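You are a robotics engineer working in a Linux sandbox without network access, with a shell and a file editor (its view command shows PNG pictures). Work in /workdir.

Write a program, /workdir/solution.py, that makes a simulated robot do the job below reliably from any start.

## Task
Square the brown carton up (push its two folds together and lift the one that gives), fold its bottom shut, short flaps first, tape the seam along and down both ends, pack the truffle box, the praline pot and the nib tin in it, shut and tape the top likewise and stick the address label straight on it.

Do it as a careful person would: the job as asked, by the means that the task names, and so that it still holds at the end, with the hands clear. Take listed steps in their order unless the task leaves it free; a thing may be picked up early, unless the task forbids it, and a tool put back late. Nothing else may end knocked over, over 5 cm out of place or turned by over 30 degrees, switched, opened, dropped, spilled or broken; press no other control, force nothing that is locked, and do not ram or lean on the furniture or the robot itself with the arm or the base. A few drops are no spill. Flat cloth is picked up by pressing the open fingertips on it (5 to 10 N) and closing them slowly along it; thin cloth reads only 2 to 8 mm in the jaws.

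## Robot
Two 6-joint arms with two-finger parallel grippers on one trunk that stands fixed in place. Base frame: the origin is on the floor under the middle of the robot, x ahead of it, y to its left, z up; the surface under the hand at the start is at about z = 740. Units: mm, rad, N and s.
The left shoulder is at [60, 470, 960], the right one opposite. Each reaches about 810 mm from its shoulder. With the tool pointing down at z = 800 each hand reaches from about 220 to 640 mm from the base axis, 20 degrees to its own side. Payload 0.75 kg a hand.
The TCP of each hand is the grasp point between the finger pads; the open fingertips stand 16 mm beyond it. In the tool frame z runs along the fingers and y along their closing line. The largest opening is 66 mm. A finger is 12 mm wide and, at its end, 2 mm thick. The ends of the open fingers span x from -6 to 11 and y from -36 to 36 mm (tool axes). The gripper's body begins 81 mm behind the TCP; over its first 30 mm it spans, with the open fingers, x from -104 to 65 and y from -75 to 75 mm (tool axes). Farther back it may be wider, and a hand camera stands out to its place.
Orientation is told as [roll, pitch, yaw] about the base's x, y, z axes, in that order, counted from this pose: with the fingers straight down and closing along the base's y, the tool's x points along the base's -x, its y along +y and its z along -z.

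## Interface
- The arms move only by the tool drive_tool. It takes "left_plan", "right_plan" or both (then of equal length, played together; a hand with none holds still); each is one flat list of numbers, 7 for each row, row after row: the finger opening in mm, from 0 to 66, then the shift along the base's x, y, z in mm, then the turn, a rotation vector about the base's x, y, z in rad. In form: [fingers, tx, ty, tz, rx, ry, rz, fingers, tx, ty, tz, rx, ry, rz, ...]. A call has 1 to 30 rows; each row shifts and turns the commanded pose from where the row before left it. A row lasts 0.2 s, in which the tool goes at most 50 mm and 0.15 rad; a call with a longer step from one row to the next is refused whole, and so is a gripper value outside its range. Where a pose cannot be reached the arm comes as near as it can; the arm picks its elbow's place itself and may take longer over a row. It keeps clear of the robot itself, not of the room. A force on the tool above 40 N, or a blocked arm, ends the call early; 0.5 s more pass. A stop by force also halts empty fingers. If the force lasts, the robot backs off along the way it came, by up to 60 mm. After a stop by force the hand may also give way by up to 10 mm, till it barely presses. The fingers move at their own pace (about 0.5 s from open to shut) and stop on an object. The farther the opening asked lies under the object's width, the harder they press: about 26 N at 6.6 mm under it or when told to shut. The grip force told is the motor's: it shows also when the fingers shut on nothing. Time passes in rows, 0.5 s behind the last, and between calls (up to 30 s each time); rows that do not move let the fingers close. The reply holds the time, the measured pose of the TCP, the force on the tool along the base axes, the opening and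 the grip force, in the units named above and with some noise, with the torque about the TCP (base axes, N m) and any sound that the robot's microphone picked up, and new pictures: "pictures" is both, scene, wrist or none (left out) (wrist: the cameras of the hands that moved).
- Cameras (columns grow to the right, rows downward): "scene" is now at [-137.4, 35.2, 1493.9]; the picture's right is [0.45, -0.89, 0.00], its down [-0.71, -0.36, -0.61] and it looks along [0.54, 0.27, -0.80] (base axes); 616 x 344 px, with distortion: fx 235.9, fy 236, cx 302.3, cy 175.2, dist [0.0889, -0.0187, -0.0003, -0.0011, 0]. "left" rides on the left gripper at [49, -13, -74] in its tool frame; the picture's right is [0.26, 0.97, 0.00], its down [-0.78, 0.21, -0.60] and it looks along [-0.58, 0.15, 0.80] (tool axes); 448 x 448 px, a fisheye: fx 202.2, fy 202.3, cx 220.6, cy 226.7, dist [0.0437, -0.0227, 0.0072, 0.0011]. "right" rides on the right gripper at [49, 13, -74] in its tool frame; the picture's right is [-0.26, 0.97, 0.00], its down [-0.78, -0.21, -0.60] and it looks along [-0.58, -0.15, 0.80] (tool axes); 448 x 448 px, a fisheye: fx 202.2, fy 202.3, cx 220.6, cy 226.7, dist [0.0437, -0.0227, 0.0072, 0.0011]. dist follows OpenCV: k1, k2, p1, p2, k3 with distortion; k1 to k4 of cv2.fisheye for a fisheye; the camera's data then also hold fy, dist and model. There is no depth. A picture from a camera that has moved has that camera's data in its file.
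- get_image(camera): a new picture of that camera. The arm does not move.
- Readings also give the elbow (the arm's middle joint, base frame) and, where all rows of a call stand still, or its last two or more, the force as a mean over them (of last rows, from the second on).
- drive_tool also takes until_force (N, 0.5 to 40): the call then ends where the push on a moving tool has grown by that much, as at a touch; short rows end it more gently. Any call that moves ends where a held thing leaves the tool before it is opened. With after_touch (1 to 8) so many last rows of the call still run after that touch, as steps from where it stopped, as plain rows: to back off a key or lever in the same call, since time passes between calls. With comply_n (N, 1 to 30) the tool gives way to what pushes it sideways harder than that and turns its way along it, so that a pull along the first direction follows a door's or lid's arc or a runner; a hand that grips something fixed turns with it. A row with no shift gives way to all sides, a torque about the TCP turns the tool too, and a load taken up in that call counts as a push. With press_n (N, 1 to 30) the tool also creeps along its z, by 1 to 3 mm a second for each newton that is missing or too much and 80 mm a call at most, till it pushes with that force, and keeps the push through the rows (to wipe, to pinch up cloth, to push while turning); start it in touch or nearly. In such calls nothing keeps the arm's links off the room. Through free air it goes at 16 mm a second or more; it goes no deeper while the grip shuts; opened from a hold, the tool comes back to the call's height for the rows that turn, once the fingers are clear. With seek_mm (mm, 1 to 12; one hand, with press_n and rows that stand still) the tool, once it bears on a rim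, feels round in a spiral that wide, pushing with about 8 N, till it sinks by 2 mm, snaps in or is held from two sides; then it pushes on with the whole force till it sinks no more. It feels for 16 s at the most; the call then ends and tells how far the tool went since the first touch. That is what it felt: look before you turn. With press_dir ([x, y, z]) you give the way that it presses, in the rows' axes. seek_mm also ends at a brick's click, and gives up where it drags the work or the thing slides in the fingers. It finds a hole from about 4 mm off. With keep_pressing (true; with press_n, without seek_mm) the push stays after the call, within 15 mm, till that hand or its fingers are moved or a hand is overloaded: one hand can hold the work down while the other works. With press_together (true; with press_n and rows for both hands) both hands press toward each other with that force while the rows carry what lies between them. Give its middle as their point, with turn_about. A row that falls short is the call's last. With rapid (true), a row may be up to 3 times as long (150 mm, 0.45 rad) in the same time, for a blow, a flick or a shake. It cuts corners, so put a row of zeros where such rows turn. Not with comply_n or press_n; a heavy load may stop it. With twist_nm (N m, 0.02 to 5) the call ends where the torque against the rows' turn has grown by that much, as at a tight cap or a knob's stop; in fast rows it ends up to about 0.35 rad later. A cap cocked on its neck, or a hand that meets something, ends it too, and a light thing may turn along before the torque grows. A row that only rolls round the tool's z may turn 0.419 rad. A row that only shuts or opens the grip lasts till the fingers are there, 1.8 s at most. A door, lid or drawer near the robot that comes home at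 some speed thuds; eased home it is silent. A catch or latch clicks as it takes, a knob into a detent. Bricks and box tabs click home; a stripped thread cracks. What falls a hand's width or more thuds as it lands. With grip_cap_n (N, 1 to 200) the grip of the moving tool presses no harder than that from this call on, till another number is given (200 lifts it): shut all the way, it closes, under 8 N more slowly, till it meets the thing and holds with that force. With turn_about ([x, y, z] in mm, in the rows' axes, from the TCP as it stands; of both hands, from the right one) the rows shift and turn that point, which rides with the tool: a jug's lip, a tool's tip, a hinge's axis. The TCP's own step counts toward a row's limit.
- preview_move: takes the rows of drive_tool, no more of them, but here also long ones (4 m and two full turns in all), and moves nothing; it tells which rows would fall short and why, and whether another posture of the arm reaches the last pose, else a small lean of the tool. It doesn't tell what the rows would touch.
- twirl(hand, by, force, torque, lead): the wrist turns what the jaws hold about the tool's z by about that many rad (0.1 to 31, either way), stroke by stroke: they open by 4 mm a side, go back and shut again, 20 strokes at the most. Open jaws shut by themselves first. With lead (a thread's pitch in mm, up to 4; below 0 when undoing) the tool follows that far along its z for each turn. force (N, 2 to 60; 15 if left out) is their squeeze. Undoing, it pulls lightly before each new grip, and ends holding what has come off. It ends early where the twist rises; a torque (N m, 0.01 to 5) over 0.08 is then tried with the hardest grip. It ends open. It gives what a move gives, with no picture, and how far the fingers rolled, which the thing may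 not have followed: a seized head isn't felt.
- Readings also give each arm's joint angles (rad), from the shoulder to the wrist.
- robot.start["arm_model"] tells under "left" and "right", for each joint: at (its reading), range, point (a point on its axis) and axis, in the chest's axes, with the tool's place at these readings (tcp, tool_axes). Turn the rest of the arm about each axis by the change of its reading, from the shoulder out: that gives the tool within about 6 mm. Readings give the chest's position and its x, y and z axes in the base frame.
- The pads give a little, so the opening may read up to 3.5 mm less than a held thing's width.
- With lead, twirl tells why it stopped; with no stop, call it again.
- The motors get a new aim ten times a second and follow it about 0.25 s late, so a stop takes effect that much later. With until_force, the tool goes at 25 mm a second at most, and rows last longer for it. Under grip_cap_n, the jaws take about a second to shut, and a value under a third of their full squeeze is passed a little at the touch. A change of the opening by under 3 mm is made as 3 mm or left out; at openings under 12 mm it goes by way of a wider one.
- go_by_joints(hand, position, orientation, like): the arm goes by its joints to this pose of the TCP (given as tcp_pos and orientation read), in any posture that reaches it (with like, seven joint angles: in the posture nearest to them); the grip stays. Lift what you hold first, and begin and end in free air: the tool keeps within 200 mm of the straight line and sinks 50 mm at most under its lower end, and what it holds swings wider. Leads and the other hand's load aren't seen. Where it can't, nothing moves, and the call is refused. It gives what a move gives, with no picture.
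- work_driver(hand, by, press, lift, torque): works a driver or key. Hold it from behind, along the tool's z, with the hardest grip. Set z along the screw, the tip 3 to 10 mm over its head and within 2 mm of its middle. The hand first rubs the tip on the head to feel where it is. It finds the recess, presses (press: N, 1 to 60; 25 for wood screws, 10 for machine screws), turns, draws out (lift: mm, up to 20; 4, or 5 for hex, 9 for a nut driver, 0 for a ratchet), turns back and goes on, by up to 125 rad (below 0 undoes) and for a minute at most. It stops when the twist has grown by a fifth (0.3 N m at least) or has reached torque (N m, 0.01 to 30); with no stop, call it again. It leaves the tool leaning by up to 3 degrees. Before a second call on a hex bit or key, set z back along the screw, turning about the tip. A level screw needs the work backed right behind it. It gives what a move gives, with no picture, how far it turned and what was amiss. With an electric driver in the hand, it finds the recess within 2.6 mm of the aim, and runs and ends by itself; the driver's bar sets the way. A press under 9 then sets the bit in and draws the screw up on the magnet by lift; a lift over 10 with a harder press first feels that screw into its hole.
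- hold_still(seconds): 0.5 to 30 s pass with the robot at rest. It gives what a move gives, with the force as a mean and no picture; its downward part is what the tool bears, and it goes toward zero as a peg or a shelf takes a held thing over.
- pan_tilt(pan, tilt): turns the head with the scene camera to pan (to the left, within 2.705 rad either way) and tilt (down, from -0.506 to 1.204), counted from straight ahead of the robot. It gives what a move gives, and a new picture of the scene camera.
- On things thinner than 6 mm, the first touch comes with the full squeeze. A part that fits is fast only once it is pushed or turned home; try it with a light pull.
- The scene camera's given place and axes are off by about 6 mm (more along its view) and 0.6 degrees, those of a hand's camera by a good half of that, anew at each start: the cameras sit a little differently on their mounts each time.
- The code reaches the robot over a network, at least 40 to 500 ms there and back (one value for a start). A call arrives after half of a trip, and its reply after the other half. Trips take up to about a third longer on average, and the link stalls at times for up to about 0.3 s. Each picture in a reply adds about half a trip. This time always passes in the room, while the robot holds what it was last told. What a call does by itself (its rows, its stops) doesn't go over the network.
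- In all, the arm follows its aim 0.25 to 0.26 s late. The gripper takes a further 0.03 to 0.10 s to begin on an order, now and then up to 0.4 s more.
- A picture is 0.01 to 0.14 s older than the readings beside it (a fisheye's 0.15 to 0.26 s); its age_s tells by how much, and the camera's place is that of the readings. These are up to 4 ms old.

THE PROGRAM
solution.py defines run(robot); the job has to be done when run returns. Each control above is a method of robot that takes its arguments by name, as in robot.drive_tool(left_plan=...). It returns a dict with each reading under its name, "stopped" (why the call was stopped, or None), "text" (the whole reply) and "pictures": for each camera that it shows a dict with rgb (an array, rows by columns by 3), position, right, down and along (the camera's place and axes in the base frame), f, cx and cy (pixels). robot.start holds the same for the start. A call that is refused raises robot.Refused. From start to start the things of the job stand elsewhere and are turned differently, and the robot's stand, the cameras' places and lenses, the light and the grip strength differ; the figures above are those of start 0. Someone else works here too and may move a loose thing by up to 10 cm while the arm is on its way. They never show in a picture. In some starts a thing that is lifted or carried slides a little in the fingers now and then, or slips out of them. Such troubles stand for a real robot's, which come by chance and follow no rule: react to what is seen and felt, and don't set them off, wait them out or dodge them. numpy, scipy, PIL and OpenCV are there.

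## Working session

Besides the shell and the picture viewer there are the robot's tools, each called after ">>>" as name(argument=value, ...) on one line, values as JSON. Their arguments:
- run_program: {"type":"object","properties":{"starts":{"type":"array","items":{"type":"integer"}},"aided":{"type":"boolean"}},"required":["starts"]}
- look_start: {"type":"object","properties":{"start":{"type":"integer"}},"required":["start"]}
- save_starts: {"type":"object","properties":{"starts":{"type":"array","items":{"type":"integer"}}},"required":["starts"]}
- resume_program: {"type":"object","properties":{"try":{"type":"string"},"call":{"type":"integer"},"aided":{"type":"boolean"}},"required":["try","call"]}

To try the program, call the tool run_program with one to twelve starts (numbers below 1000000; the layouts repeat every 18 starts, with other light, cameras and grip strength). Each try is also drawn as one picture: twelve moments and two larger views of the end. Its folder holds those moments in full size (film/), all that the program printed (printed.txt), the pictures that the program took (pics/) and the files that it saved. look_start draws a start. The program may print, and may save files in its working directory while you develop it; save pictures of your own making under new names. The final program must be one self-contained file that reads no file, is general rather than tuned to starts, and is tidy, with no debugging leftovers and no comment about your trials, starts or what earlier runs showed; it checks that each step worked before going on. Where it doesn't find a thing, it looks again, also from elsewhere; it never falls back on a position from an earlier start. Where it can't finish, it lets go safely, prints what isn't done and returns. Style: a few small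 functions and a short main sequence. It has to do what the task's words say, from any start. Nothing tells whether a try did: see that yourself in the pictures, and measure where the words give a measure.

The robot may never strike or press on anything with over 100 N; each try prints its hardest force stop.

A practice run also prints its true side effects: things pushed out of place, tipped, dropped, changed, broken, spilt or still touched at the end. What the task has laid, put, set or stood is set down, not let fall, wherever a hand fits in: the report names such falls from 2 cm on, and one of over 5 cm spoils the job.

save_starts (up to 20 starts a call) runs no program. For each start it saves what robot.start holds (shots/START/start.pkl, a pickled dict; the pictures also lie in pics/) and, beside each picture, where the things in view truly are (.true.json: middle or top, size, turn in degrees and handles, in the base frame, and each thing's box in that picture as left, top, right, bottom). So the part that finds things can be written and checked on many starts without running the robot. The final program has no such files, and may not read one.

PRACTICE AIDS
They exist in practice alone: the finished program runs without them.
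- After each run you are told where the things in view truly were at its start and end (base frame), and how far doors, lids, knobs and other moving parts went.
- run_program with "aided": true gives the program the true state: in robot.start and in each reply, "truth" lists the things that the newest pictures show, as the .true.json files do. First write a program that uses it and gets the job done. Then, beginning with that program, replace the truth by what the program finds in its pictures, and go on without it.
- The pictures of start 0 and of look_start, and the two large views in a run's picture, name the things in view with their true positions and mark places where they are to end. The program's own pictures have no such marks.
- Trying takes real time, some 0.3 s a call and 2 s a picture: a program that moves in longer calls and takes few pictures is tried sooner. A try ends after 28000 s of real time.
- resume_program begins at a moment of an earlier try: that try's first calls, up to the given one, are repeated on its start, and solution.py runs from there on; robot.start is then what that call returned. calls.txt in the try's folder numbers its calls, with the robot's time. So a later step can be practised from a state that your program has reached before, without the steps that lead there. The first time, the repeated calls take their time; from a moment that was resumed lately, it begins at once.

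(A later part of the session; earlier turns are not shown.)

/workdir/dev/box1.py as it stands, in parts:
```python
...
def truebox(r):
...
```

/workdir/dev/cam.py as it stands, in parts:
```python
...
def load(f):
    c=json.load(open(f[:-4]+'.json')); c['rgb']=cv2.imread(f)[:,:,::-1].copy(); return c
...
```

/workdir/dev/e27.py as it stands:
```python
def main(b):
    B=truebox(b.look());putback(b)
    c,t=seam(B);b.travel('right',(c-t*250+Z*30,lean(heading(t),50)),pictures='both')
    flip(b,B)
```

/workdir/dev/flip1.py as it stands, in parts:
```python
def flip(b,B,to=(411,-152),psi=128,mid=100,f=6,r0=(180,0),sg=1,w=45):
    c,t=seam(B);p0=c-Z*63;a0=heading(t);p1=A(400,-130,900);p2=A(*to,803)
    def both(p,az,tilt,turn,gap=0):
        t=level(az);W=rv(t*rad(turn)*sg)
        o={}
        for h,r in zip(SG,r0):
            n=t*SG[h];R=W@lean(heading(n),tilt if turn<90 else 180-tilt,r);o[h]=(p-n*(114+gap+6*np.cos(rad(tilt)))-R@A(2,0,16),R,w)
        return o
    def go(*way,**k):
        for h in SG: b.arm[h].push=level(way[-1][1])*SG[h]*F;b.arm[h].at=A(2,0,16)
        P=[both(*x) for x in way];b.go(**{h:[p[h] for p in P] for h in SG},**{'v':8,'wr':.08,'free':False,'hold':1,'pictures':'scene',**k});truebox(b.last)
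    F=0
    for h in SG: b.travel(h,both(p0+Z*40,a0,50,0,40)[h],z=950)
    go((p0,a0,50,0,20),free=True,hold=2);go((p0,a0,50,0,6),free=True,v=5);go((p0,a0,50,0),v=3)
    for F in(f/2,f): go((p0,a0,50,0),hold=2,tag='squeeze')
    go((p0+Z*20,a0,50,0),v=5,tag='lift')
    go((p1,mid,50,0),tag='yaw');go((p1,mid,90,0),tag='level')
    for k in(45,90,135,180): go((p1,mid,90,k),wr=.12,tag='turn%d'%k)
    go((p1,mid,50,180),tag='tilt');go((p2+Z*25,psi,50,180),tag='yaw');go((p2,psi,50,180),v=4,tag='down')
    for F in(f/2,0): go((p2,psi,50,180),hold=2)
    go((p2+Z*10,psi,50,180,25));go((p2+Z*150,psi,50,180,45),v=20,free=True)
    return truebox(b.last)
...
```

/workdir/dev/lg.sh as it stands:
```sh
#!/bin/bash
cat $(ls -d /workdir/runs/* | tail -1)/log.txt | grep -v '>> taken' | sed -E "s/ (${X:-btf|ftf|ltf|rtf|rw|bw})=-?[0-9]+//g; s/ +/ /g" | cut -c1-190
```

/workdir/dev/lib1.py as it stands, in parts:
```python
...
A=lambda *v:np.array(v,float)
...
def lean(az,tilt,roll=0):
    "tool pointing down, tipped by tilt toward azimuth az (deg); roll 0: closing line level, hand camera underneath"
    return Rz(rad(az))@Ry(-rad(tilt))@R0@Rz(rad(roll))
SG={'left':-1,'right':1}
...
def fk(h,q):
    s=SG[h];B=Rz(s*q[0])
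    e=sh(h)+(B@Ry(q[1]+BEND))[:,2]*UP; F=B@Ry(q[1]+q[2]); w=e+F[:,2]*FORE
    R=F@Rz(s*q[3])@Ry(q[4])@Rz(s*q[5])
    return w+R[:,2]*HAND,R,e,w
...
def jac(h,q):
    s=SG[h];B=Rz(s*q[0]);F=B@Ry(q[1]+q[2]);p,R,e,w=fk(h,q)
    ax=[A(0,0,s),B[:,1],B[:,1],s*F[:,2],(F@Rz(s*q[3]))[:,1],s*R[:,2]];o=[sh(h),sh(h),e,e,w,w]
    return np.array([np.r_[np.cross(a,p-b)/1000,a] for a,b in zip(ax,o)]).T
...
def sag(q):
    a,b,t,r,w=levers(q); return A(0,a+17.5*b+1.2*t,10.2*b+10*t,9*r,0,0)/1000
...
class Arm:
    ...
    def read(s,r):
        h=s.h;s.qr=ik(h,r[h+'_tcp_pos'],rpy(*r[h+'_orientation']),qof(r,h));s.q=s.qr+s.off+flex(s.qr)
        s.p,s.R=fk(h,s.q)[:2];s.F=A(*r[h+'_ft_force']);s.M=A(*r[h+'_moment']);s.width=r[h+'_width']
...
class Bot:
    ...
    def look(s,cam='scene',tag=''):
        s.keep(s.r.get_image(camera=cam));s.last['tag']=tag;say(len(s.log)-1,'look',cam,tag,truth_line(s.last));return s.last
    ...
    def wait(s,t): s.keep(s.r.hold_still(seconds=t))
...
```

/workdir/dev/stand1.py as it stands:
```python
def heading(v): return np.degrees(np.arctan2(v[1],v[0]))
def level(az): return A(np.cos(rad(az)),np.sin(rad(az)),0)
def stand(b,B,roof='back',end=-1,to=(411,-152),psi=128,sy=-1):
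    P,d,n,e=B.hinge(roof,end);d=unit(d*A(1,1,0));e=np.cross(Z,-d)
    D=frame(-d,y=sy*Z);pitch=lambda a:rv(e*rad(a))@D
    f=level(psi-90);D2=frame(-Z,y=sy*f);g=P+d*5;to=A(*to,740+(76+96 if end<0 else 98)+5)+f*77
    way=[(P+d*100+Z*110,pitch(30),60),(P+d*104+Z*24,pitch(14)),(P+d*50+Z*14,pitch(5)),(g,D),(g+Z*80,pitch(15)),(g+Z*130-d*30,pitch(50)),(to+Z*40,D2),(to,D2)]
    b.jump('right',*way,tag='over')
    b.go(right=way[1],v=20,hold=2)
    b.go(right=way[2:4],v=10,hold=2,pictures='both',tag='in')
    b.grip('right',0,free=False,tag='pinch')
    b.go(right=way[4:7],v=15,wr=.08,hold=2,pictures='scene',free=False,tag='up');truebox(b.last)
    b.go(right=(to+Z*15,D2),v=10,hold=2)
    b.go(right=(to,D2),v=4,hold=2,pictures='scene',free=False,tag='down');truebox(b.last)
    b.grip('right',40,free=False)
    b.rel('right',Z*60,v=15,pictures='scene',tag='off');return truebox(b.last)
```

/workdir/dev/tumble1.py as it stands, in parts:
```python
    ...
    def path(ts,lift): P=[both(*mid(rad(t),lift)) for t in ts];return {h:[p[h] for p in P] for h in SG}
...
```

```bash
cd /workdir && python3 - <<'EOF'
s=open('dev/flip1.py').read()
s=s.replace("mid=100,f=6,r0=(180,0)","mid=112,f=7,r0=(180,0)").replace("w=45)","w=50)")
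s=s.replace("        return o\n","        R=lean(-82,55);o['left']=(p+t*(114+gap+2)-R@A(0,0,16),R,0)\n        return o\n")
open('dev/flip1.py','w').write(s)
EOF
cat dev/box1.py dev/stand1.py dev/fold1.py dev/gun1.py dev/flip1.py dev/e27.py | dev/mk.sh && Q=1 python3 dev/dry.py 041 44 2>&1 | tail -24 | cut -c1-200 | awk 'NR%2==0'
```

```text
      q [ 0.93  0.37  1.94  1.74  0.41 -2.05] [ 0.01  1.04  0.49  0.78  2.07 -1.98]
      q [ 0.93  0.37  1.94  1.74  0.41 -2.05] [ 0.13  0.81  1.07  0.74  1.73 -2.14]
      q [ 0.93  0.54  1.81  1.82  0.42 -2.14] [ 0.19  0.81  1.21  0.76  1.59 -2.2 ]
      q [ 0.93  0.56  1.78  1.79  0.41 -2.11] [ 0.2   0.81  1.23  0.76  1.58 -2.2 ]
      q [ 0.93  0.51  1.78  1.68  0.4  -1.99] [ 0.2   0.77  1.22  0.77  1.61 -2.17]
      q [ 0.86  0.43  1.79  1.5   0.46 -1.84] [ 0.07  0.82  1.57  1.34  1.78 -2.41]
      q [ 0.86  0.43  1.79  1.5   0.46 -1.84] [ 0.07  0.83  1.56  1.34  1.78 -0.84]
      q [ 0.86  0.43  1.79  1.5   0.46 -1.84] [0.07 0.83 1.57 1.34 1.78 0.72]
      q [ 0.95  0.64  1.72  1.86  0.41 -2.18] [0.18 0.88 1.18 0.74 1.59 0.9 ]
      q [ 0.95  0.7   1.72  1.98  0.43 -2.3 ] [0.18 0.93 1.17 0.74 1.55 0.87]
      q [ 0.95  0.62  1.84  2.06  0.44 -2.39] [0.14 0.95 1.09 0.72 1.62 0.88]
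ok
```

>>> resume_program(try="041_start0", call=147, aided=true)

```text
start 0: the program ran to its end; ended at 433 s after 32 calls; force stops 1, the hardest at 40 N; side effects: order box right bottom is still touched; picture: runs/042_start0/film.png
truly, at the start (base frame, mm): truffle box middle [578.0, 88.0, 757.0], turned 3.0 degrees; brown carton inside top [438.0, -55.0, 818.0], turned -90.0 degrees; praline pot middle [405.0, 134.0, 773.0], turned 6.0 degrees; nib tin middle [380.0, 346.0, 776.0], turned 5.0 degrees; address label middle [615.0, 200.0, 815.0], turned -90.0 degrees; brown carton left bottom flap middle [398.0, -20.0, 748.0], turned to 0.0 degrees (shut 90.0, open 0.0); brown carton front bottom flap middle [394.0, -55.0, 742.0], turned to 0.0 degrees (shut 90.0, open 0.0); brown carton back bottom flap middle [394.0, -205.0, 751.0], turned to 0.0 degrees (shut 90.0, open 0.0); brown carton left wall middle [480.0, -20.0, 748.0], turned to 2.0 degrees (shut 90.0, open 0.0); brown carton back wall middle [480.0, -205.0, 751.0], turned to 178.0 degrees (shut 90.0, open 0.0); brown carton left top flap middle [562.0, -20.0, 748.0], turned to 0.0 degrees (shut 90.0, open 0.0); brown carton front top flap middle [566.0, -55.0, 742.0], turned to 0.0 degrees (shut 90.0, open 0.0)
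truly, at the end (base frame, mm): brown carton middle [304.0, -157.0, 868.0], turned -76.0 degrees; truffle box middle [578.0, 88.0, 757.0], turned 3.0 degrees; brown carton inside top [380.0, -138.0, 906.0], turned -76.0 degrees; praline pot middle [405.0, 134.0, 773.0], turned 6.0 degrees; nib tin middle [380.0, 346.0, 776.0], turned 5.0 degrees; address label middle [615.0, 200.0, 815.0], turned -90.0 degrees; brown carton left wall middle [352.0, -30.0, 864.0], turned to 89.5 degrees (shut 90.0, open 0.0); brown carton left bottom flap middle [363.0, -67.0, 909.0], turned to 89.9 degrees (shut 90.0, open 0.0); brown carton right bottom flap middle [399.0, -210.0, 909.0], turned to 89.9 degrees (shut 90.0, open 0.0); brown carton right wall middle [406.0, -248.0, 864.0], turned to 89.5 degrees (shut 90.0, open 0.0); brown carton back bottom flap middle [419.0, -130.0, 911.0], turned to 90.2 degrees (shut 90.0, open 0.0); brown carton back wall middle [454.0, -121.0, 861.0], turned to 90.5 degrees (shut 90.0, open 0.0); brown carton left top flap middle [349.0, -30.0, 782.0], turned to -1.4 degrees (shut 90.0, open 0.0); brown carton front bottom flap middle [343.0, -147.0, 914.0], turned to 90.2 degrees (shut 90.0, open 0.0); brown carton right top flap middle [402.0, -248.0, 782.0], turned to 1.4 degrees (shut 90.0, open 0.0); brown carton back top flap middle [441.0, -124.0, 776.0], turned to 14.7 degrees (shut 90.0, open 0.0)
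truly, parts that move: brown carton left bottom flap turns from 90 (shut) to 0 (open) degrees: 0 at the start, 0 to 90 on the way, 89.9 at the end; brown carton front bottom flap turns from 90 (shut) to 0 (open) degrees: 0 at the start, 0 to 90.3 on the way, 90.2 at the end; brown carton back bottom flap turns from 90 (shut) to 0 (open) degrees: 0 at the start, 0 to 90.3 on the way, 90.2 at the end; brown carton left wall turns from 90 (shut) to 0 (open) degrees: 2 at the start, 2 to 89.5 on the way, 89.5 at the end; brown carton back wall turns from 90 (shut) to 0 (open) degrees: 178 at the start, 90.5 to 178 on the way, 90.5 at the end; brown carton left top flap turns from 90 (shut) to 0 (open) degrees: 0 at the start, -1.4 to 0 on the way, -1.4 at the end; brown carton front top flap turns from 90 (shut) to 0 (open) degrees: 0 at the start, 0 to 0.6 on the way, 0.4 at the end; brown carton right bottom flap turns from 90 (shut) to 0 (open) degrees: 87.5 at the start, 87.5 to 90 on the way, 89.9 at the end
```

```bash
cd /workdir && X='btf|ftf|ltf|rtf|rw|bw|lw|lbf|rbf|fbf|bbf' dev/lg.sh | cut -c1-170
```

```text
1 look scene 
 box [ 407. -140. 864.] a [-0.6 0.8 0. ] c [ 0. 0. -1.] th 90 n10 e0.5
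4 travel t368 R [ 456 -489 892] e[-6.8 -3.2 3. ] 2.6d F[-2 0 -3] w21.6 | 
5 t370 R [ 460 -485 798] e[-2.9 1.1 -1.1] 1.5d F[-4 1 1] w21.6 |
 gun c in tool [ 30.91 -21.86 32.93] expect [ 26.36 -12.5 35.23] gam 53.8 yaw -0.2 M [-0.17 0.43 0.04]
6 t372 R [ 463 -487 777] e[ 0. -0.8 -0.2] 0.3d F[-3 -1 1] w21.6 | 
7 down t374 R [ 463 -486 766] e[ 0.6 0. -0.2] 0.2d F[-2 0 0] w21.6 | 
8 t375 R [ 466 -485 767] e[3.1 0.5 0.8] 0.2d F[-2 1 0] w49.7 | 
9 off t378 R [ 468 -486 855] e[ 5.6 -0.2 9.5] 1.1d F[ 4 -1 -4] w49.7 |
{'name': 'red tape gun', 'centre': [504.0, -457.0, 769.0], 'size': [307.0, 125.0, 58.0], 'yaw': 9.0, 'tilt': 0, 'foot_top_z': [740.0, 798.0], 'handles': [[415.0, -489.0, 
10 t379 R [ 468 -487 880] e[ 5.1 -1. 10.8] 1.3d F[ 2 -1 -4] w49.7 | 
13 travel t392 R [ 556 -340 942] e[-0.4 0.1 -2.1] 0.4d F[-10 0 0] w49.7 |
16 travel t402 L [311 1 891] e[-0.6 2.6 -9. ] 1.2d F[-2 4 2] w0.0 | 
18 travel t406 R [ 508 -274 901] e[ 0. 0.8 -1.9] 0.3d F[-2 0 2] w49.7 | 
19 t408 L [324 -16 855] e[-0.2 1.5 -5.1] 0.9d F[-3 5 3] w0.0 R [ 496 -258 864] e[-0.1 0.3 1.3] 0.4d F[1 0 2] w49.7 |
 box [ 407. -140. 864.] a [-0.6 0.8 -0. ] c [-0. -0. -1.] th 90 n11 e0.6
20 t410 L [331 -29 859] e[-1.3 0.2 -1.4] 0.3d F[-5 5 2] w0.0 R [ 488 -247 860] e[ 0.4 0.3 -3.1] 0.3d F[12 2 -3] w49.7 |
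 box [ 407. -140. 864.] a [-0.6 0.8 -0. ] c [-0. -0. -1.] th 90 n11 e0.6
21 t411 L [336 -34 859] e[ 0.5 -0. -1.4] 0.3d F[-5 5 2] w0.0 R [ 485 -244 864] e[ 1.3 -1.3 0.7] 0.4d F[10 1 -2] w49.7 |
 box [ 406. -138. 864.] a [-0.6 0.8 0. ] c [-0. -0. -1.] th 90 n11 e1.2
22 squeeze t412 L [338 -35 860] e[ 2.7 -1.1 -0.5] 0.5d F[-4 7 3] w0.0 R [ 485 -240 867] e[1. 2.4 4.6] 1.0d F[12 -4 -5] w49.7 |
 box [ 405. -136. 864.] a [-0.6 0.8 -0. ] c [-0. -0. -1.] th 90 n11 e0.6
23 squeeze t413 L [338 -35 859] e[ 2.7 -1. -0.9] 1.1d F[-10 15 2] w0.0 R [ 486 -239 871] e[1.7 3.3 8.4] 2.4d F[ 14 -11 -3] w49.7 |
 box [ 404. -136. 864.] a [-0.59 0.81 -0. ] c [ 0. -0. -1.] th 90 n11 e1.8
24 lift t415 L [339 -33 877] e[ 3.5 0.6 -3.3] 1.3d F[-4 7 -5] w0.0 R [ 487 -238 892] e[2.4 4.8 9.3] 2.9d F[ 8 -9 -4] w49.7 |
 box [ 404. -134. 882.] a [-0.59 0.81 -0. ] c [ 0.02 0.01 -1. ] th 90 n11 e1.9
25 yaw t417 L [357 -11 910] e[ 2.4 -1.9 0.6] 1.5d F[ 0 4 -5] w0.0 R [ 451 -244 922] e[3.1 5.5 9.7] 2.9d F[11 -9 -2] w49.9 |
 box [ 373. -135. 864.] a [-0.36 0.93 -0. ] c [-0. -0. -1.] th 90 n11 e1.6
26 level t419 L [358 -10 910] e[ 3.6 -0.8 0.9] 1.4d F[ 0 5 -4] w0.0 R [ 452 -249 911] e[3. 1.4 8.5] 1.6d F[ 0 -11 8] w49.9 |
 box [ 371. -135. 864.] a [-0.37 0.93 0. ] c [-0. 0. -1.] th 90 n11 e1.5
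27 turn45 t422 L [353 -13 911] e[-1.8 -3.9 1.5] 1.0d F[ 0 4 -3] w0.0 R [ 453 -247 907] e[2.5 3.1 5.8] 1.7d F[ 4 -9 6] w49.4 |
 box [ 356. -146. 869.] a [-0.48 0.88 0.05] c [-0.03 0.04 -1. ] th 90 n11 e1.8
28 turn90 t424 L [354 -13 911] e[-1.2 -3.3 1.9] 1.0d F[ 0 4 -2] w0.0 R [ 453 -247 905] e[2.1 2.6 4.7] 0.9d F[ 1 -8 6] w48.9 |
 box [ 345. -145. 874.] a [-0.4 0.91 0.1 ] c [-0.04 0.09 -1. ] th 90 n11 e1.4
29 turn135 t426 L [357 -11 912] e[ 2.7 -1.3 2.5] 1.4d F[ 0 7 -3] w0.0 R [ 449 -247 899] e[-1. 2.6 0. ] 0.5d F[ 3 -11 1] w50.2 |
 box [ 335. -143. 873.] a [-0.31 0.95 0.06] c [ 0.01 0.07 -1. ] th 90 n11 e1.7
30 turn180 t428 L [362 -8 912] e[7.2 1.7 3.2] 1.8d F[ 0 7 -3] w0.0 R [ 445 -248 896] e[-3.6 2.6 -2. ] 0.9d F[ 3 -10 -1] w49.9 |
 box [ 335. -140. 874.] a [-0.25 0.97 -0.01] c [ 0.14 0.03 -0.99] th 90 n11 e1.5
31 tilt t431 L [361 -8 913] e[6.7 1.4 3.6] 1.8d F[ 1 6 -3] w0.0 R [ 448 -239 922] e[-1.5 12.5 13.1] 3.5d F[10 -8 0] w49.9 |
 box [ 350. -137. 864.] a [-0.28 0.96 0. ] c [-0. 0. -1.] th 90 n11 e1.9
 >> stopped in row 7 (left hand): the force on the tool passed its limit at 40 N (the readings are from after the stop); the commanded pose is now the measured one
32 yaw t433 L [396 -9 908] e[58.5 38.2 70.5] 7.0d F[ 4 -5 -2] w0.0 R [ 474 -243 919] e[-17.7 12.7 82.7] 13.6d F[ 8 -1 5] w49.9 |
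 box [ 380. -139. 863.] a [-0.24 0.97 -0. ] c [-0.03 -0.01 -1. ] th 90 n11 e1.9
Traceback (most recent call last):
 File "solution.py", line 178, in run
 try: main(b)
 ~~~~^^^
 File "solution.py", line 336, in main
 flip(b,B)
 ~~~~^^^^^
 File "solution.py", line 320, in flip
 go((p1,mid,50,180),tag='tilt');go((p2+Z*25,psi,50,180),tag='yaw');go((p2,psi,50,180),v=4,tag='down')
 ~~^^^^^^^^^^^^^^^^^^^^^^^^^^^^^^^^
 File "solution.py", line 312, in go
 P=[both(*x) for x in way];b.go(**{h:[p[h] for p in P] for h in SG},**{'v':8,'wr':.08,'free':False,'hold':1,'pictures':'scene',**k});truebox(b.last)
 ~~~~^^^^^^^^^^^^^^^^^^^^^^^^^^^^^^^^^^^^^^^^^^^^^^^^^^^^^^^^^^^^^^^^^^^^^^^^^^^^^^^^^^^^^^^^^^^^^^^^^^^^^
TypeError: 'NoneType' object is not callable
```

```bash
cd /workdir
sed -n '146,165p' runs/042_start0/calls.txt | tr '\n' ';'; S=400 N=4 W=70 C='[407,-139,880]' python3 dev/show.py - scene,right 13 23 24 25 26 27 28
```

```text
146 354.7 s drive_tool;147 355.7 s drive_tool;148 355.8 s get_image;149 362.6 s drive_tool;150 366.9 s drive_tool;151 367.9 s drive_tool;152 370.0 s drive_tool;153 372.1 s drive_tool;154 373.9 s drive_tool;155 375.4 s drive_tool;156 377.8 s drive_tool;157 379.0 s drive_tool;158 385.6 s drive_tool;159 390.8 s drive_tool;160 391.8 s drive_tool;161 398.4 s drive_tool;162 401.2 s drive_tool;163 402.2 s drive_tool;164 405.0 s drive_tool;165 405.9 s drive_tool;
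```

View /tmp/m.png

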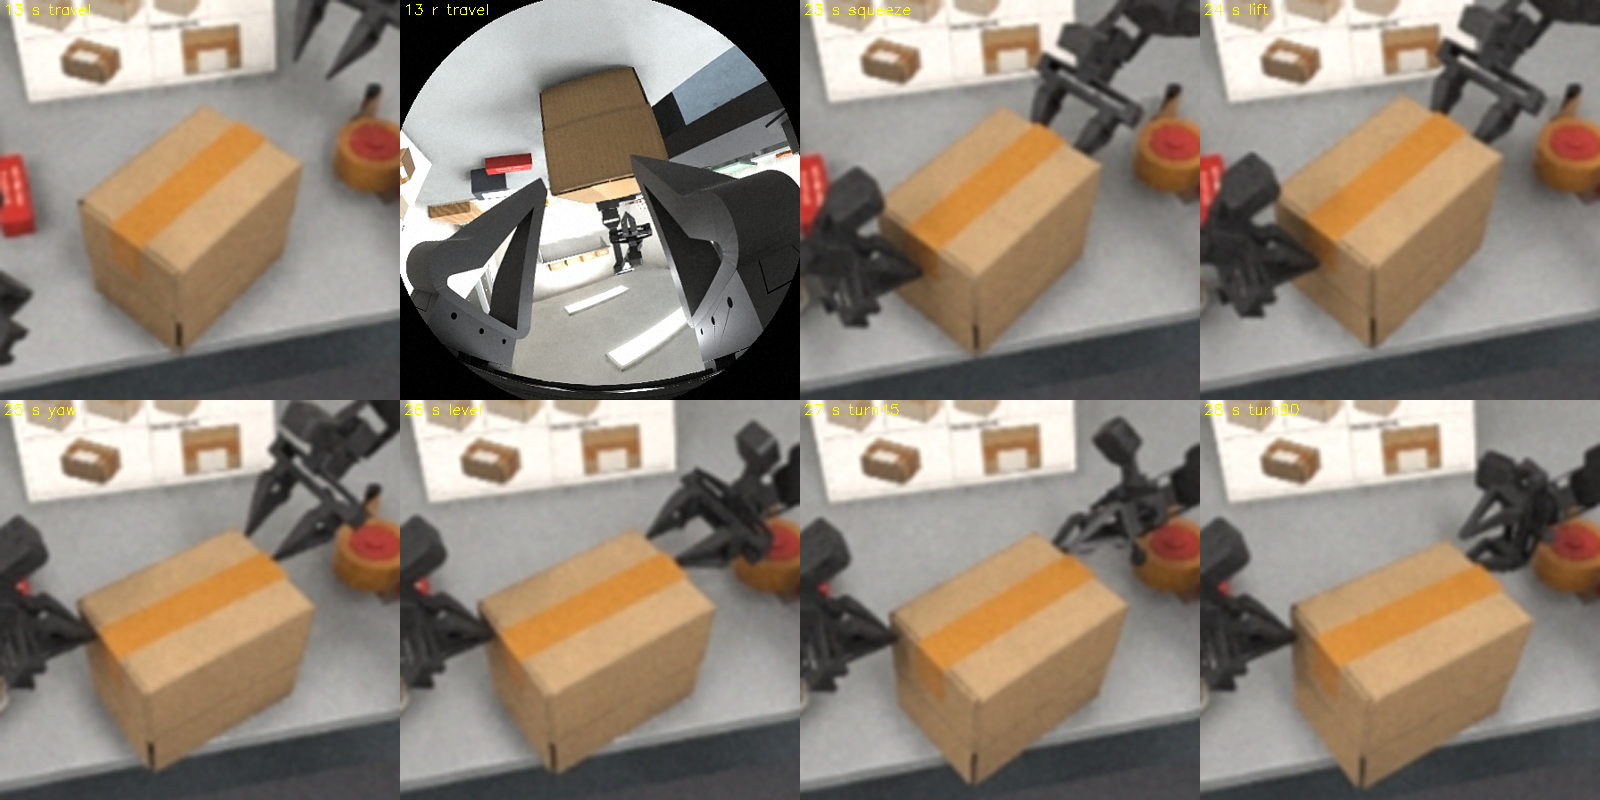

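```bash
cd /workdir && grep -v taken runs/040_start0/log.txt | sed -n '12,30p' | cut -c1-110; python3 - <<'EOF'
s=open('dev/flip1.py').read()
s=s.replace("go((p1,mid,50,0),tag='yaw');go((p1,mid,90,0),tag='level')","b.wait(2);truebox(b.look())\n    for k in np.linspace(0,1,6)[1:]: go((p1*k+(p0+Z*20)*(1-k),mid*k+a0*(1-k),50,0),tag='yaw')\n    for k in (60,70,80,90): go((p1,mid,k,0),tag='level')")
s=s.replace("go((p1,mid,50,180),tag='tilt')","assert DRY or truebox(b.last).R[2,2]>.5\n    go((p1,mid,50,180),tag='tilt')")
open('dev/flip1.py','w').write(s)
EOF
cat > dev/e27.py <<'EOF'
def main(b):
    flip(b,truebox(b.look()))
EOF
cat dev/box1.py dev/stand1.py dev/fold1.py dev/gun1.py dev/flip1.py dev/e27.py | dev/mk.sh && python3 dev/dry.py 042 13 2>&1 | tail -3
```

```text
12  t269  R [ 592 -387  979] e[ 1.3 -0.9  3.2] 1.0d F[ 5 -1 -3] w21.6 | bbf=90 fbf=90 lbf=90 lw=90 rbf=90
    phi 45 s,z [-150.2  -38.5] lat -2.7 M 0.09
13 near t271  R [ 582 -373  973] e[ 1.1 -0.6 -3.4] 0.6d F[12 -3 -6] w21.6 | bbf=90 fbf=90 lbf=90 lw=90 rbf=90
    phi 45 s,z [-132.6  -45.8] lat -0.2 M 0.10
   >> heard: rip
14 touch t272  R [ 577 -364  978] e[-0.8  2.8  2.1] 1.0d F[13 -4 -6] w21.6 | bbf=90 fbf=90 lbf=90 lw=90 rbf=90
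    phi 44 s,z [-123.9  -42.3] lat -2.2 M 0.50
15 z-42 t273  R [ 575 -363  982] e[-2.7  4.7  5.7] 2.0d F[14 -7 -5] w22.1 | bbf=90 fbf=90 lbf=90 lw=90 rbf=90
    phi 43 s,z [-123.2  -42.4] lat -4.1 M 0.84
   >> heard: rip
16 z-22 t275  R [ 574 -359 1000] e[-3.3  8.   4.5] 2.5d F[ 7 -5 -9] w22.9 | bbf=90 fbf=90 lbf=90 lw=90 rbf=90
    phi 41 s,z [-124.7  -30.1] lat -5.0 M 0.91
   >> heard: rip
17 z-4 t276  R [ 574 -358 1020] e[-3.5  8.8  6.5] 2.6d F[ 6 -6 -9] w22.9 | bbf=90 fbf=90 lbf=90 lw=90 rbf=90
    phi 41 s,z [-123.9  -10.1] lat -5.6 M 0.89
18 up t278  R [ 577 -364 1033] e[-1.1  4.1  0.3] 0.9d F[ 4  0 -8] w22.1 | bbf=90 fbf=90 lbf=90 lw=90 rbf=90
    phi 42 s,z [-126.9    5.7] lat 0.2 M 0.13
19 over t281  R [ 549 -329 1061] e[-1.9  2.3  1.8] 0.3d F[11 -1 -2] w21.8 | bbf=90 fbf=90 lbf=90 lw=90 rbf=90
    phi 33 s,z [-102.3   10.6] lat 0.2 M -0.13
ok
```

>>> resume_program(try="042_start0", call=160, aided=true)

```text
start 0: the program ran to its end; ended at 438 s after 27 calls; force stops 0; side effects: order box right is still touched; order box left is still touched; picture: runs/043_start0/film.png
truly, at the start (base frame, mm): truffle box middle [578.0, 88.0, 757.0], turned 3.0 degrees; brown carton inside top [438.0, -55.0, 818.0], turned -90.0 degrees; praline pot middle [405.0, 134.0, 773.0], turned 6.0 degrees; nib tin middle [380.0, 346.0, 776.0], turned 5.0 degrees; address label middle [615.0, 200.0, 815.0], turned -90.0 degrees; brown carton left bottom flap middle [398.0, -20.0, 748.0], turned to 0.0 degrees (shut 90.0, open 0.0); brown carton front bottom flap middle [394.0, -55.0, 742.0], turned to 0.0 degrees (shut 90.0, open 0.0); brown carton back bottom flap middle [394.0, -205.0, 751.0], turned to 0.0 degrees (shut 90.0, open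 0.0); brown carton left wall middle [480.0, -20.0, 748.0], turned to 2.0 degrees (shut 90.0, open 0.0); brown carton back wall middle [480.0, -205.0, 751.0], turned to 178.0 degrees (shut 90.0, open 0.0); brown carton left top flap middle [562.0, -20.0, 748.0], turned to 0.0 degrees (shut 90.0, open 0.0); brown carton front top flap middle [566.0, -55.0, 742.0], turned to 0.0 degrees (shut 90.0, open 0.0)
truly, at the end (base frame, mm): brown carton middle [281.0, -144.0, 874.0], turned -82.0 degrees; truffle box middle [578.0, 88.0, 757.0], turned 3.0 degrees; brown carton inside top [358.0, -130.0, 914.0], turned -82.0 degrees; praline pot middle [405.0, 134.0, 773.0], turned 6.0 degrees; nib tin middle [380.0, 346.0, 776.0], turned 5.0 degrees; address label middle [615.0, 200.0, 815.0], turned -90.0 degrees; brown carton left bottom flap middle [347.0, -58.0, 912.0], turned to 89.9 degrees (shut 90.0, open 0.0); brown carton left wall middle [341.0, -23.0, 866.0], turned to 89.5 degrees (shut 90.0, open 0.0); brown carton right wall middle [374.0, -244.0, 877.0], turned to 89.5 degrees (shut 90.0, open 0.0); brown carton right bottom flap middle [369.0, -204.0, 919.0], turned to 89.9 degrees (shut 90.0, open 0.0); brown carton right top flap middle [372.0, -248.0, 795.0], turned to -0.0 degrees (shut 90.0, open 0.0); brown carton back wall middle [433.0, -123.0, 869.0], turned to 90.5 degrees (shut 90.0, open 0.0); brown carton back bottom flap middle [397.0, -126.0, 918.0], turned to 90.2 degrees (shut 90.0, open 0.0); brown carton left top flap middle [339.0, -27.0, 784.0], turned to 0.0 degrees (shut 90.0, open 0.0); brown carton front bottom flap middle [320.0, -136.0, 921.0], turned to 90.2 degrees (shut 90.0, open 0.0); brown carton back top flap middle [432.0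, -127.0, 783.0], turned to -0.8 degrees (shut 90.0, open 0.0)
truly, parts that move: brown carton left bottom flap turns from 90 (shut) to 0 (open) degrees: 0 at the start, 0 to 90 on the way, 89.9 at the end; brown carton front bottom flap turns from 90 (shut) to 0 (open) degrees: 0 at the start, 0 to 90.2 on the way, 90.2 at the end; brown carton back bottom flap turns from 90 (shut) to 0 (open) degrees: 0 at the start, 0 to 90.3 on the way, 90.2 at the end; brown carton left wall turns from 90 (shut) to 0 (open) degrees: 2 at the start, 2 to 89.5 on the way, 89.5 at the end; brown carton back wall turns from 90 (shut) to 0 (open) degrees: 178 at the start, 90.5 to 178 on the way, 90.5 at the end; brown carton left top flap turns from 90 (shut) to 0 (open) degrees: 0 at the start, 0 to 0 on the way, 0 at the end; brown carton front top flap turns from 90 (shut) to 0 (open) degrees: 0 at the start, 0 to 0.4 on the way, 0.4 at the end; brown carton back top flap turns from 90 (shut) to 0 (open) degrees: 0.8 at the start, -3.1 to 0.9 on the way, -0.8 at the end
```

```bash
cd /workdir && X='btf|ftf|ltf|rtf|rw|bw|lw|lbf|rbf|fbf|bbf' dev/lg.sh | cut -c1-150 | tail -n +9 | head -40
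```

```text
9 t411 L [336 -34 860] e[ 0.4 -0. -0.6] 0.3d F[-3 6 2] w0.0 R [ 485 -244 863] e[ 1.3 -1.4 0.6] 0.3d F[11 2 -4] w49.7 |
 box [ 406. -138. 864.] a [-0.6 0.8 0. ] c [-0. -0. -1.] th 90 n11 e1.2
10 squeeze t412 L [337 -35 860] e[ 1.7 -1.2 -0.1] 0.9d F[-5 7 2] w0.0 R [ 485 -240 867] e[0.5 2.9 3.8] 1.0d F[14 -4 -3] w49.7 |
 box [ 404. -135. 864.] a [-0.6 0.8 0. ] c [-0. -0. -1.] th 90 n11 e0.9
11 squeeze t413 L [338 -35 860] e[ 2.6 -1.1 -0.3] 1.3d F[-8 12 4] w0.0 R [ 486 -239 871] e[1.7 3.5 8.3] 2.4d F[ 13 -10 -2] w49.7 |
 box [ 404. -135. 864.] a [-0.6 0.8 -0. ] c [ 0. 0. -1.] th 90 n11 e1.5
12 lift t415 L [338 -34 877] e[ 2.3 0. -2.8] 1.5d F[-4 6 -6] w0.0 R [ 486 -238 891] e[2.2 4.6 8.2] 2.7d F[ 8 -9 -4] w49.7 |
 box [ 404. -135. 882.] a [-0.59 0.8 0.01] c [ 0.01 0.01 -1. ] th 90 n11 e1.8
14 look scene 
 box [ 404. -135. 883.] a [-0.59 0.8 -0. ] c [ 0.01 0.01 -1. ] th 90 n11 e2.0
15 yaw t419 L [341 -29 884] e[ 1.4 -0.3 -2.4] 1.3d F[-2 4 -5] w0.0 R [ 480 -239 896] e[2.9 5.4 7.8] 2.6d F[ 16 -11 -3] w49.7 |
 box [ 405. -131. 865.] a [-0.56 0.83 -0.01] c [ 0.01 -0.01 -1. ] th 90 n11 e1.3
16 yaw t420 L [344 -24 891] e[ 1.5 -0.7 -0.8] 1.6d F[-2 4 -6] w0.0 R [ 473 -241 903] e[3.1 4.9 8.3] 2.4d F[ 16 -11 -3] w49.7 |
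 box [ 400. -131. 864.] a [-0.51 0.86 -0. ] c [ 0. -0. -1.] th 90 n11 e1.7
17 yaw t421 L [349 -18 896] e[ 1.9 0.5 -2. ] 1.7d F[-3 6 -5] w0.0 R [ 466 -242 909] e[3.2 5.4 8.7] 2.5d F[ 15 -11 -3] w49.7 |
 box [ 394. -131. 865.] a [-0.47 0.88 -0.01] c [ 0.01 -0.01 -1. ] th 90 n11 e1.7
18 yaw t422 L [352 -13 901] e[ 1.7 0.4 -1.9] 1.6d F[-2 7 -4] w0.0 R [ 459 -244 915] e[3. 5.1 8.9] 2.5d F[ 14 -11 -3] w49.7 |
 box [ 388. -131. 865.] a [-0.42 0.91 -0.01] c [ 0. -0.01 -1. ] th 90 n11 e1.7
19 yaw t424 L [355 -11 910] e[ 0.5 -1.5 0.8] 1.8d F[-1 6 -4] w0.0 R [ 452 -243 921] e[3.5 6.2 9.4] 2.4d F[ 11 -10 -3] w49.9 |
 box [ 384. -130. 864.] a [-0.37 0.93 -0. ] c [ 0. -0. -1.] th 90 n11 e1.3
20 level t425 L [357 -10 910] e[ 2. -0.5 1. ] 1.8d F[-2 6 -4] w0.0 R [ 451 -243 921] e[ 2. 7.2 11.5] 2.2d F[ 0 -11 5] w49.9 |
 box [ 383. -130. 864.] a [-0.37 0.93 -0. ] c [-0. -0. -1.] th 90 n11 e1.3
21 level t426 L [357 -10 911] e[ 2. -0.5 1.5] 1.8d F[-1 6 -4] w0.0 R [ 451 -246 917] e[2.6 5.3 9.8] 1.7d F[ 0 -12 6] w49.7 |
 box [ 383. -130. 864.] a [-0.37 0.93 0. ] c [-0. -0. -1.] th 90 n11 e0.5
22 level t428 L [357 -10 911] e[ 2.1 -0.6 2. ] 1.8d F[-1 8 -3] w0.0 R [ 451 -247 914] e[2.5 3.6 9.6] 1.4d F[ -1 -12 9] w49.7 |
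 box [ 383. -130. 864.] a [-0.37 0.93 -0. ] c [-0. -0. -1.] th 90 n11 e1.0
23 level t429 L [357 -10 912] e[ 2.2 -0.6 2.3] 1.8d F[-2 5 -3] w0.0 R [ 451 -248 911] e[2.5 2.5 8.7] 1.7d F[ -1 -10 10] w49.7 |
 box [ 383. -131. 864.] a [-0.38 0.93 -0. ] c [-0. -0. -1.] th 90 n11 e0.4
24 turn45 t432 L [353 -12 913] e[-1.2 -2.9 3.4] 1.6d F[-2 4 -3] w0.0 R [ 454 -247 910] e[4.2 2.6 8.2] 2.1d F[ 2 -9 6] w49.4 |
 box [ 379. -132. 864.] a [-0.38 0.93 0. ] c [-0. 0. -1.] th 90 n11 e2.1
25 turn90 t434 L [351 -14 913] e[-3.7 -4.1 3.6] 1.4d F[-3 6 -3] w0.0 R [ 455 -248 907] e[4.9 2.1 6.6] 1.7d F[ 3 -9 6] w48.9 |
 box [ 373. -134. 864.] a [-0.35 0.94 0. ] c [-0. 0. -1.] th 90 n11 e1.5
26 turn135 t436 L [356 -11 913] e[ 1.5 -1.3 4.3] 1.8d F[-1 7 -2] w0.0 R [ 450 -249 900] e[0.3 1.1 1.3] 0.4d F[ 7 -11 2] w49.4 |
 box [ 363. -133. 864.] a [-0.23 0.97 0. ] c [-0. 0. -1.] th 90 n11 e1.5
27 turn180 t438 L [361 -8 914] e[5.8 1.3 4.9] 2.2d F[ 0 9 -2] w0.0 R [ 445 -250 895] e[-3.9 1. -2.6] 0.6d F[ 5 -11 -2] w49.9 |
 box [ 357. -133. 872.] a [-0.15 0.99 -0.05] c [-0.03 -0.05 -1. ] th 90 n11 e1.3
 box [ 357. -133. 872.] a [-0.15 0.99 -0.05] c [-0.03 -0.05 -1. ] th 90 n11 e1.3
Traceback (most recent call last):
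 File "solution.py", line 178, in run
 try: main(b)
```

```bash
cd /workdir && python3 - <<'EOF'
import sys,pickle,numpy as np
sys.path.insert(0,'dev')
from lib1 import *
L=pickle.load(open('runs/043_start0/log.pkl','rb'))
for h in ('right','left'):
  for i in (8,9,10,11,12,15,16,19,23):
    r=L[i];qr=r['qr_'+h];J=jac(h,qr)
    tau=J.T@np.r_[r[h+'_ft_force'],r[h+'_moment']]
    d=r['qc_'+h]-qr+sag(qr)
    t=A(-.6,.8,0)*SG[h];R=fk(h,qr)[1];W=np.r_[t,np.cross(R@A(2,0,16),t)/1000]
    print(h[0],i,'tau',-tau,'K*d',K*d,'per N',J.T@W if i==11 else '')
EOF
```

```text
r 8 tau [ 2.14 -0.64  2.19 -0.22  2.29 -0.02] K*d [ 0.12 -6.79  2.93 -0.05 -0.3  -0.04] per N 
r 9 tau [ 1.66 -0.83  2.04 -0.24  2.2   0.05] K*d [ 0.25 -3.42  1.51  0.   -0.13 -0.02] per N 
r 10 tau [ 4.66 -0.41  2.5   0.67  2.54  0.01] K*d [ 1.69 -2.71  2.15  0.23  0.06 -0.01] per N 
r 11 tau [ 7.41 -0.16  2.37  1.58  2.29  0.08] K*d [ 3.62 -1.22  1.6   0.36  0.27  0.03] per N [0.49 0.04 0.12 0.09 0.09 0.  ]
r 12 tau [ 5.93 -1.53  0.74  1.85  1.66  0.08] K*d [ 3.6  -3.52  1.77  0.3   0.2  -0.01] per N 
r 15 tau [ 8.16 -0.7   2.69  1.4   2.61  0.02] K*d [ 3.35 -3.64  4.28  0.33  0.11  0.07] per N 
r 16 tau [ 8.14 -0.75  2.78  1.49  2.74  0.14] K*d [ 3.33 -3.89  5.04  0.37 -0.09  0.04] per N 
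r 19 tau [ 6.18 -1.04  1.83  1.27  2.13  0.17] K*d [ 3.02 -4.07  5.68  0.38 -0.25  0.05] per N 
r 23 tau [ 4.05  4.    1.25 -0.8  -1.78  0.07] K*d [ 2.86  6.85  0.36 -0.19 -0.06  0.04] per N 
l 8 tau [-0.29  0.79 -1.27  0.19 -0.55 -0.05] K*d [-0.12  3.   -1.35 -0.04  0.05  0.05] per N 
l 9 tau [-0.22  0.76 -1.23  0.19 -0.53 -0.04] K*d [-0.12  3.3  -0.96 -0.03  0.11  0.01] per N 
l 10 tau [-0.77  0.56 -1.91  0.44 -0.64  0.04] K*d [-0.42  2.21 -1.26  0.02  0.02 -0.02] per N 
l 11 tau [-0.51  0.62 -3.35  0.65 -0.65  0.03] K*d [-0.73  1.65 -2.33  0.14  0.06  0.01] per N [-0.09 -0.1  -0.33  0.06 -0.04 -0.  ]
l 12 tau [-0.77 -3.84 -4.37  0.7  -0.1  -0.08] K*d [-0.7  -5.82 -3.67 -0.09 -0.08  0.17] per N 
l 15 tau [ 0.36 -3.38 -3.5   0.57  0.5  -0.08] K*d [-0.39 -5.87 -0.89  0.1  -0.1   0.02] per N 
l 16 tau [ 0.42 -3.57 -3.53  0.58  0.56 -0.08] K*d [-0.26 -4.79 -1.64 -0.11  0.21  0.14] per N 
l 19 tau [ 1.28 -2.75 -3.19  0.57  0.56 -0.09] K*d [ 0.4  -3.92 -1.42  0.08  0.34 -0.07] per N 
l 23 tau [ 0.74 -1.99 -2.8   0.58  0.28 -0.01] K*d [ 0.55 -3.18 -1.4   0.09  0.33 -0.07] per N 
```

```bash
cd /workdir && python3 - <<'EOF'
s=open('dev/flip1.py').read()
s=s.replace("mid=112,f=7","mid=112,f=14").replace("b.wait(2);truebox(b.look())\n","pass\n").replace("np.linspace(0,1,6)","np.linspace(0,1,4)").replace("(60,70,80,90)","(70,90)")
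s=s.replace("for F in(f/2,f): go","for F in(f/4,f/2,f*.75,f): go").replace("b.arm[h].at=A(2,0,16)","b.arm[h].at=A(2,0,-60)")
open('dev/flip1.py','w').write(s)
EOF
cat dev/box1.py dev/stand1.py dev/fold1.py dev/gun1.py dev/flip1.py dev/e27.py | dev/mk.sh && python3 dev/dry.py 042 13 2>&1 | tail -3
```

```text
ok
```

>>> resume_program(try="042_start0", call=160, aided=true)

```text
start 0: the program ran to its end; ended at 416 s after 13 calls; force stops 0; side effects: order box right is still touched; order box left is still touched; picture: runs/044_start0/film.png
truly, at the start (base frame, mm): truffle box middle [578.0, 88.0, 757.0], turned 3.0 degrees; brown carton inside top [438.0, -55.0, 818.0], turned -90.0 degrees; praline pot middle [405.0, 134.0, 773.0], turned 6.0 degrees; nib tin middle [380.0, 346.0, 776.0], turned 5.0 degrees; address label middle [615.0, 200.0, 815.0], turned -90.0 degrees; brown carton left bottom flap middle [398.0, -20.0, 748.0], turned to 0.0 degrees (shut 90.0, open 0.0); brown carton front bottom flap middle [394.0, -55.0, 742.0], turned to 0.0 degrees (shut 90.0, open 0.0); brown carton back bottom flap middle [394.0, -205.0, 751.0], turned to 0.0 degrees (shut 90.0, open 0.0); brown carton left wall middle [480.0, -20.0, 748.0], turned to 2.0 degrees (shut 90.0, open 0.0); brown carton back wall middle [480.0, -205.0, 751.0], turned to 178.0 degrees (shut 90.0, open 0.0); brown carton left top flap middle [562.0, -20.0, 748.0], turned to 0.0 degrees (shut 90.0, open 0.0); brown carton front top flap middle [566.0, -55.0, 742.0], turned to 0.0 degrees (shut 90.0, open 0.0)
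truly, at the end (base frame, mm): brown carton middle [341.0, -181.0, 864.0], turned -53.0 degrees; truffle box middle [578.0, 88.0, 757.0], turned 3.0 degrees; brown carton inside top [402.0, -135.0, 906.0], turned -53.0 degrees; praline pot middle [405.0, 134.0, 773.0], turned 6.0 degrees; nib tin middle [380.0, 346.0, 776.0], turned 5.0 degrees; address label middle [615.0, 200.0, 815.0], turned -90.0 degrees; brown carton left wall middle [336.0, -46.0, 864.0], turned to 89.5 degrees (shut 90.0, open 0.0); brown carton right wall middle [470.0, -225.0, 864.0], turned to 89.5 degrees (shut 90.0, open 0.0); brown carton right bottom flap middle [447.0, -195.0, 908.0], turned to 90.0 degrees (shut 90.0, open 0.0); brown carton left bottom flap middle [359.0, -77.0, 908.0], turned to 90.0 degrees (shut 90.0, open 0.0); brown carton left top flap middle [336.0, -46.0, 782.0], turned to -0.0 degrees (shut 90.0, open 0.0); brown carton right top flap middle [469.0, -226.0, 782.0], turned to 0.0 degrees (shut 90.0, open 0.0); brown carton back bottom flap middle [434.0, -113.0, 912.0], turned to 90.3 degrees (shut 90.0, open 0.0); brown carton front bottom flap middle [371.0, -158.0, 912.0], turned to 90.2 degrees (shut 90.0, open 0.0); brown carton back wall middle [465.0, -90.0, 864.0], turned to 90.5 degrees (shut 90.0, open 0.0); brown carton back top flap middle [464.0, -91.0, 778.0], turned to 0.5 degrees (shut 90.0, open 0.0)
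truly, parts that move: brown carton left bottom flap turns from 90 (shut) to 0 (open) degrees: 0 at the start, 0 to 90 on the way, 90 at the end; brown carton front bottom flap turns from 90 (shut) to 0 (open) degrees: 0 at the start, 0 to 90.2 on the way, 90.2 at the end; brown carton back bottom flap turns from 90 (shut) to 0 (open) degrees: 0 at the start, 0 to 90.3 on the way, 90.3 at the end; brown carton left wall turns from 90 (shut) to 0 (open) degrees: 2 at the start, 2 to 89.5 on the way, 89.5 at the end; brown carton back wall turns from 90 (shut) to 0 (open) degrees: 178 at the start, 90.5 to 178 on the way, 90.5 at the end; brown carton left top flap turns from 90 (shut) to 0 (open) degrees: 0 at the start, 0 to 0 on the way, -0 at the end; brown carton front top flap turns from 90 (shut) to 0 (open) degrees: 0 at the start, 0 to 0 on the way, 0 at the end; brown carton right wall turns from 90 (shut) to 0 (open) degrees: 89.5 at the start, 89.5 to 89.5 on the way, 89.5 at the end
```

```bash
cd /workdir && X='btf|ftf|ltf|rtf|rw|bw|lw|lbf|rbf|fbf|bbf' dev/lg.sh | cut -c1-150 | tail -n +9 | head -50
```

```text
9 t411 L [335 -34 860] e[-0.7 -0.4 -0.6] 0.1d F[-4 6 2] w0.0 R [ 486 -245 863] e[ 1.6 -2.1 0.5] 0.2d F[10 1 -4] w49.7 |
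 box [ 407. -139. 864.] a [-0.6 0.8 -0. ] c [-0. -0. -1.] th 90 n11 e1.6
10 squeeze t412 L [336 -35 859] e[ 0. -1. -1.5] 0.2d F[-6 8 3] w0.0 R [ 484 -239 866] e[-0.6 3.4 3.5] 0.7d F[13 -3 -3] w49.7 |
 box [ 403. -134. 864.] a [-0.6 0.8 0. ] c [-0. -0. -1.] th 90 n11 e1.2
11 squeeze t413 L [335 -35 859] e[-0.2 -1.5 -1.2] 0.3d F[-7 11 2] w0.0 R [ 484 -239 868] e[-0.1 3.8 5.3] 1.2d F[17 -8 -2] w49.7 |
 box [ 403. -135. 864.] a [-0.6 0.8 -0. ] c [ 0. 0. -1.] th 90 n11 e1.6
12 squeeze t414 L [335 -35 859] e[-0.4 -1.7 -1.3] 0.5d F[-12 18 5] w0.0 R [ 485 -238 871] e[0.5 4.8 8.4] 1.8d F[ 12 -16 -3] w49.7 |
 box [ 403. -135. 864.] a [-0.6 0.8 -0. ] c [ 0. -0. -1.] th 90 n11 e1.9
 >> stopped in row 3 (right hand): the arm was blocked (hand on something outside); the commanded pose is now the measured one
13 squeeze t416 L [335 -36 859] e[-0.8 -1.9 -1.5] 0.5d F[0 0 1] w0.0 R [ 487 -238 873] e[ 3.1 4.7 10.3] 2.8d F[4 0 0] w49.7 |
 box [ 403. -136. 864.] a [-0.6 0.8 0. ] c [-0. -0. -1.] th 90 n11 e1.5
Traceback (most recent call last):
 File "solution.py", line 178, in run
 try: main(b)
 ~~~~^^^
 File "solution.py", line 337, in main
 flip(b,truebox(b.look()))
 ~~~~^^^^^^^^^^^^^^^^^^^^^
 File "solution.py", line 317, in flip
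 go((p0+Z*20,a0,50,0),v=5,tag='lift')
 ~~^^^^^^^^^^^^^^^^^^^^^^^^^^^^^^^^^^
 File "solution.py", line 312, in go
 P=[both(*x) for x in way];b.go(**{h:[p[h] for p in P] for h in SG},**{'v':8,'wr':.08,'free':False,'hold':1,'pictures':'scene',**k});truebox(b.last)
 ~~~~^^^^^^^^^^^^^^^^^^^^^^^^^^^^^^^^^^^^^^^^^^^^^^^^^^^^^^^^^^^^^^^^^^^^^^^^^^^^^^^^^^^^^^^^^^^^^^^^^^^^^
TypeError: 'NoneType' object is not callable
```

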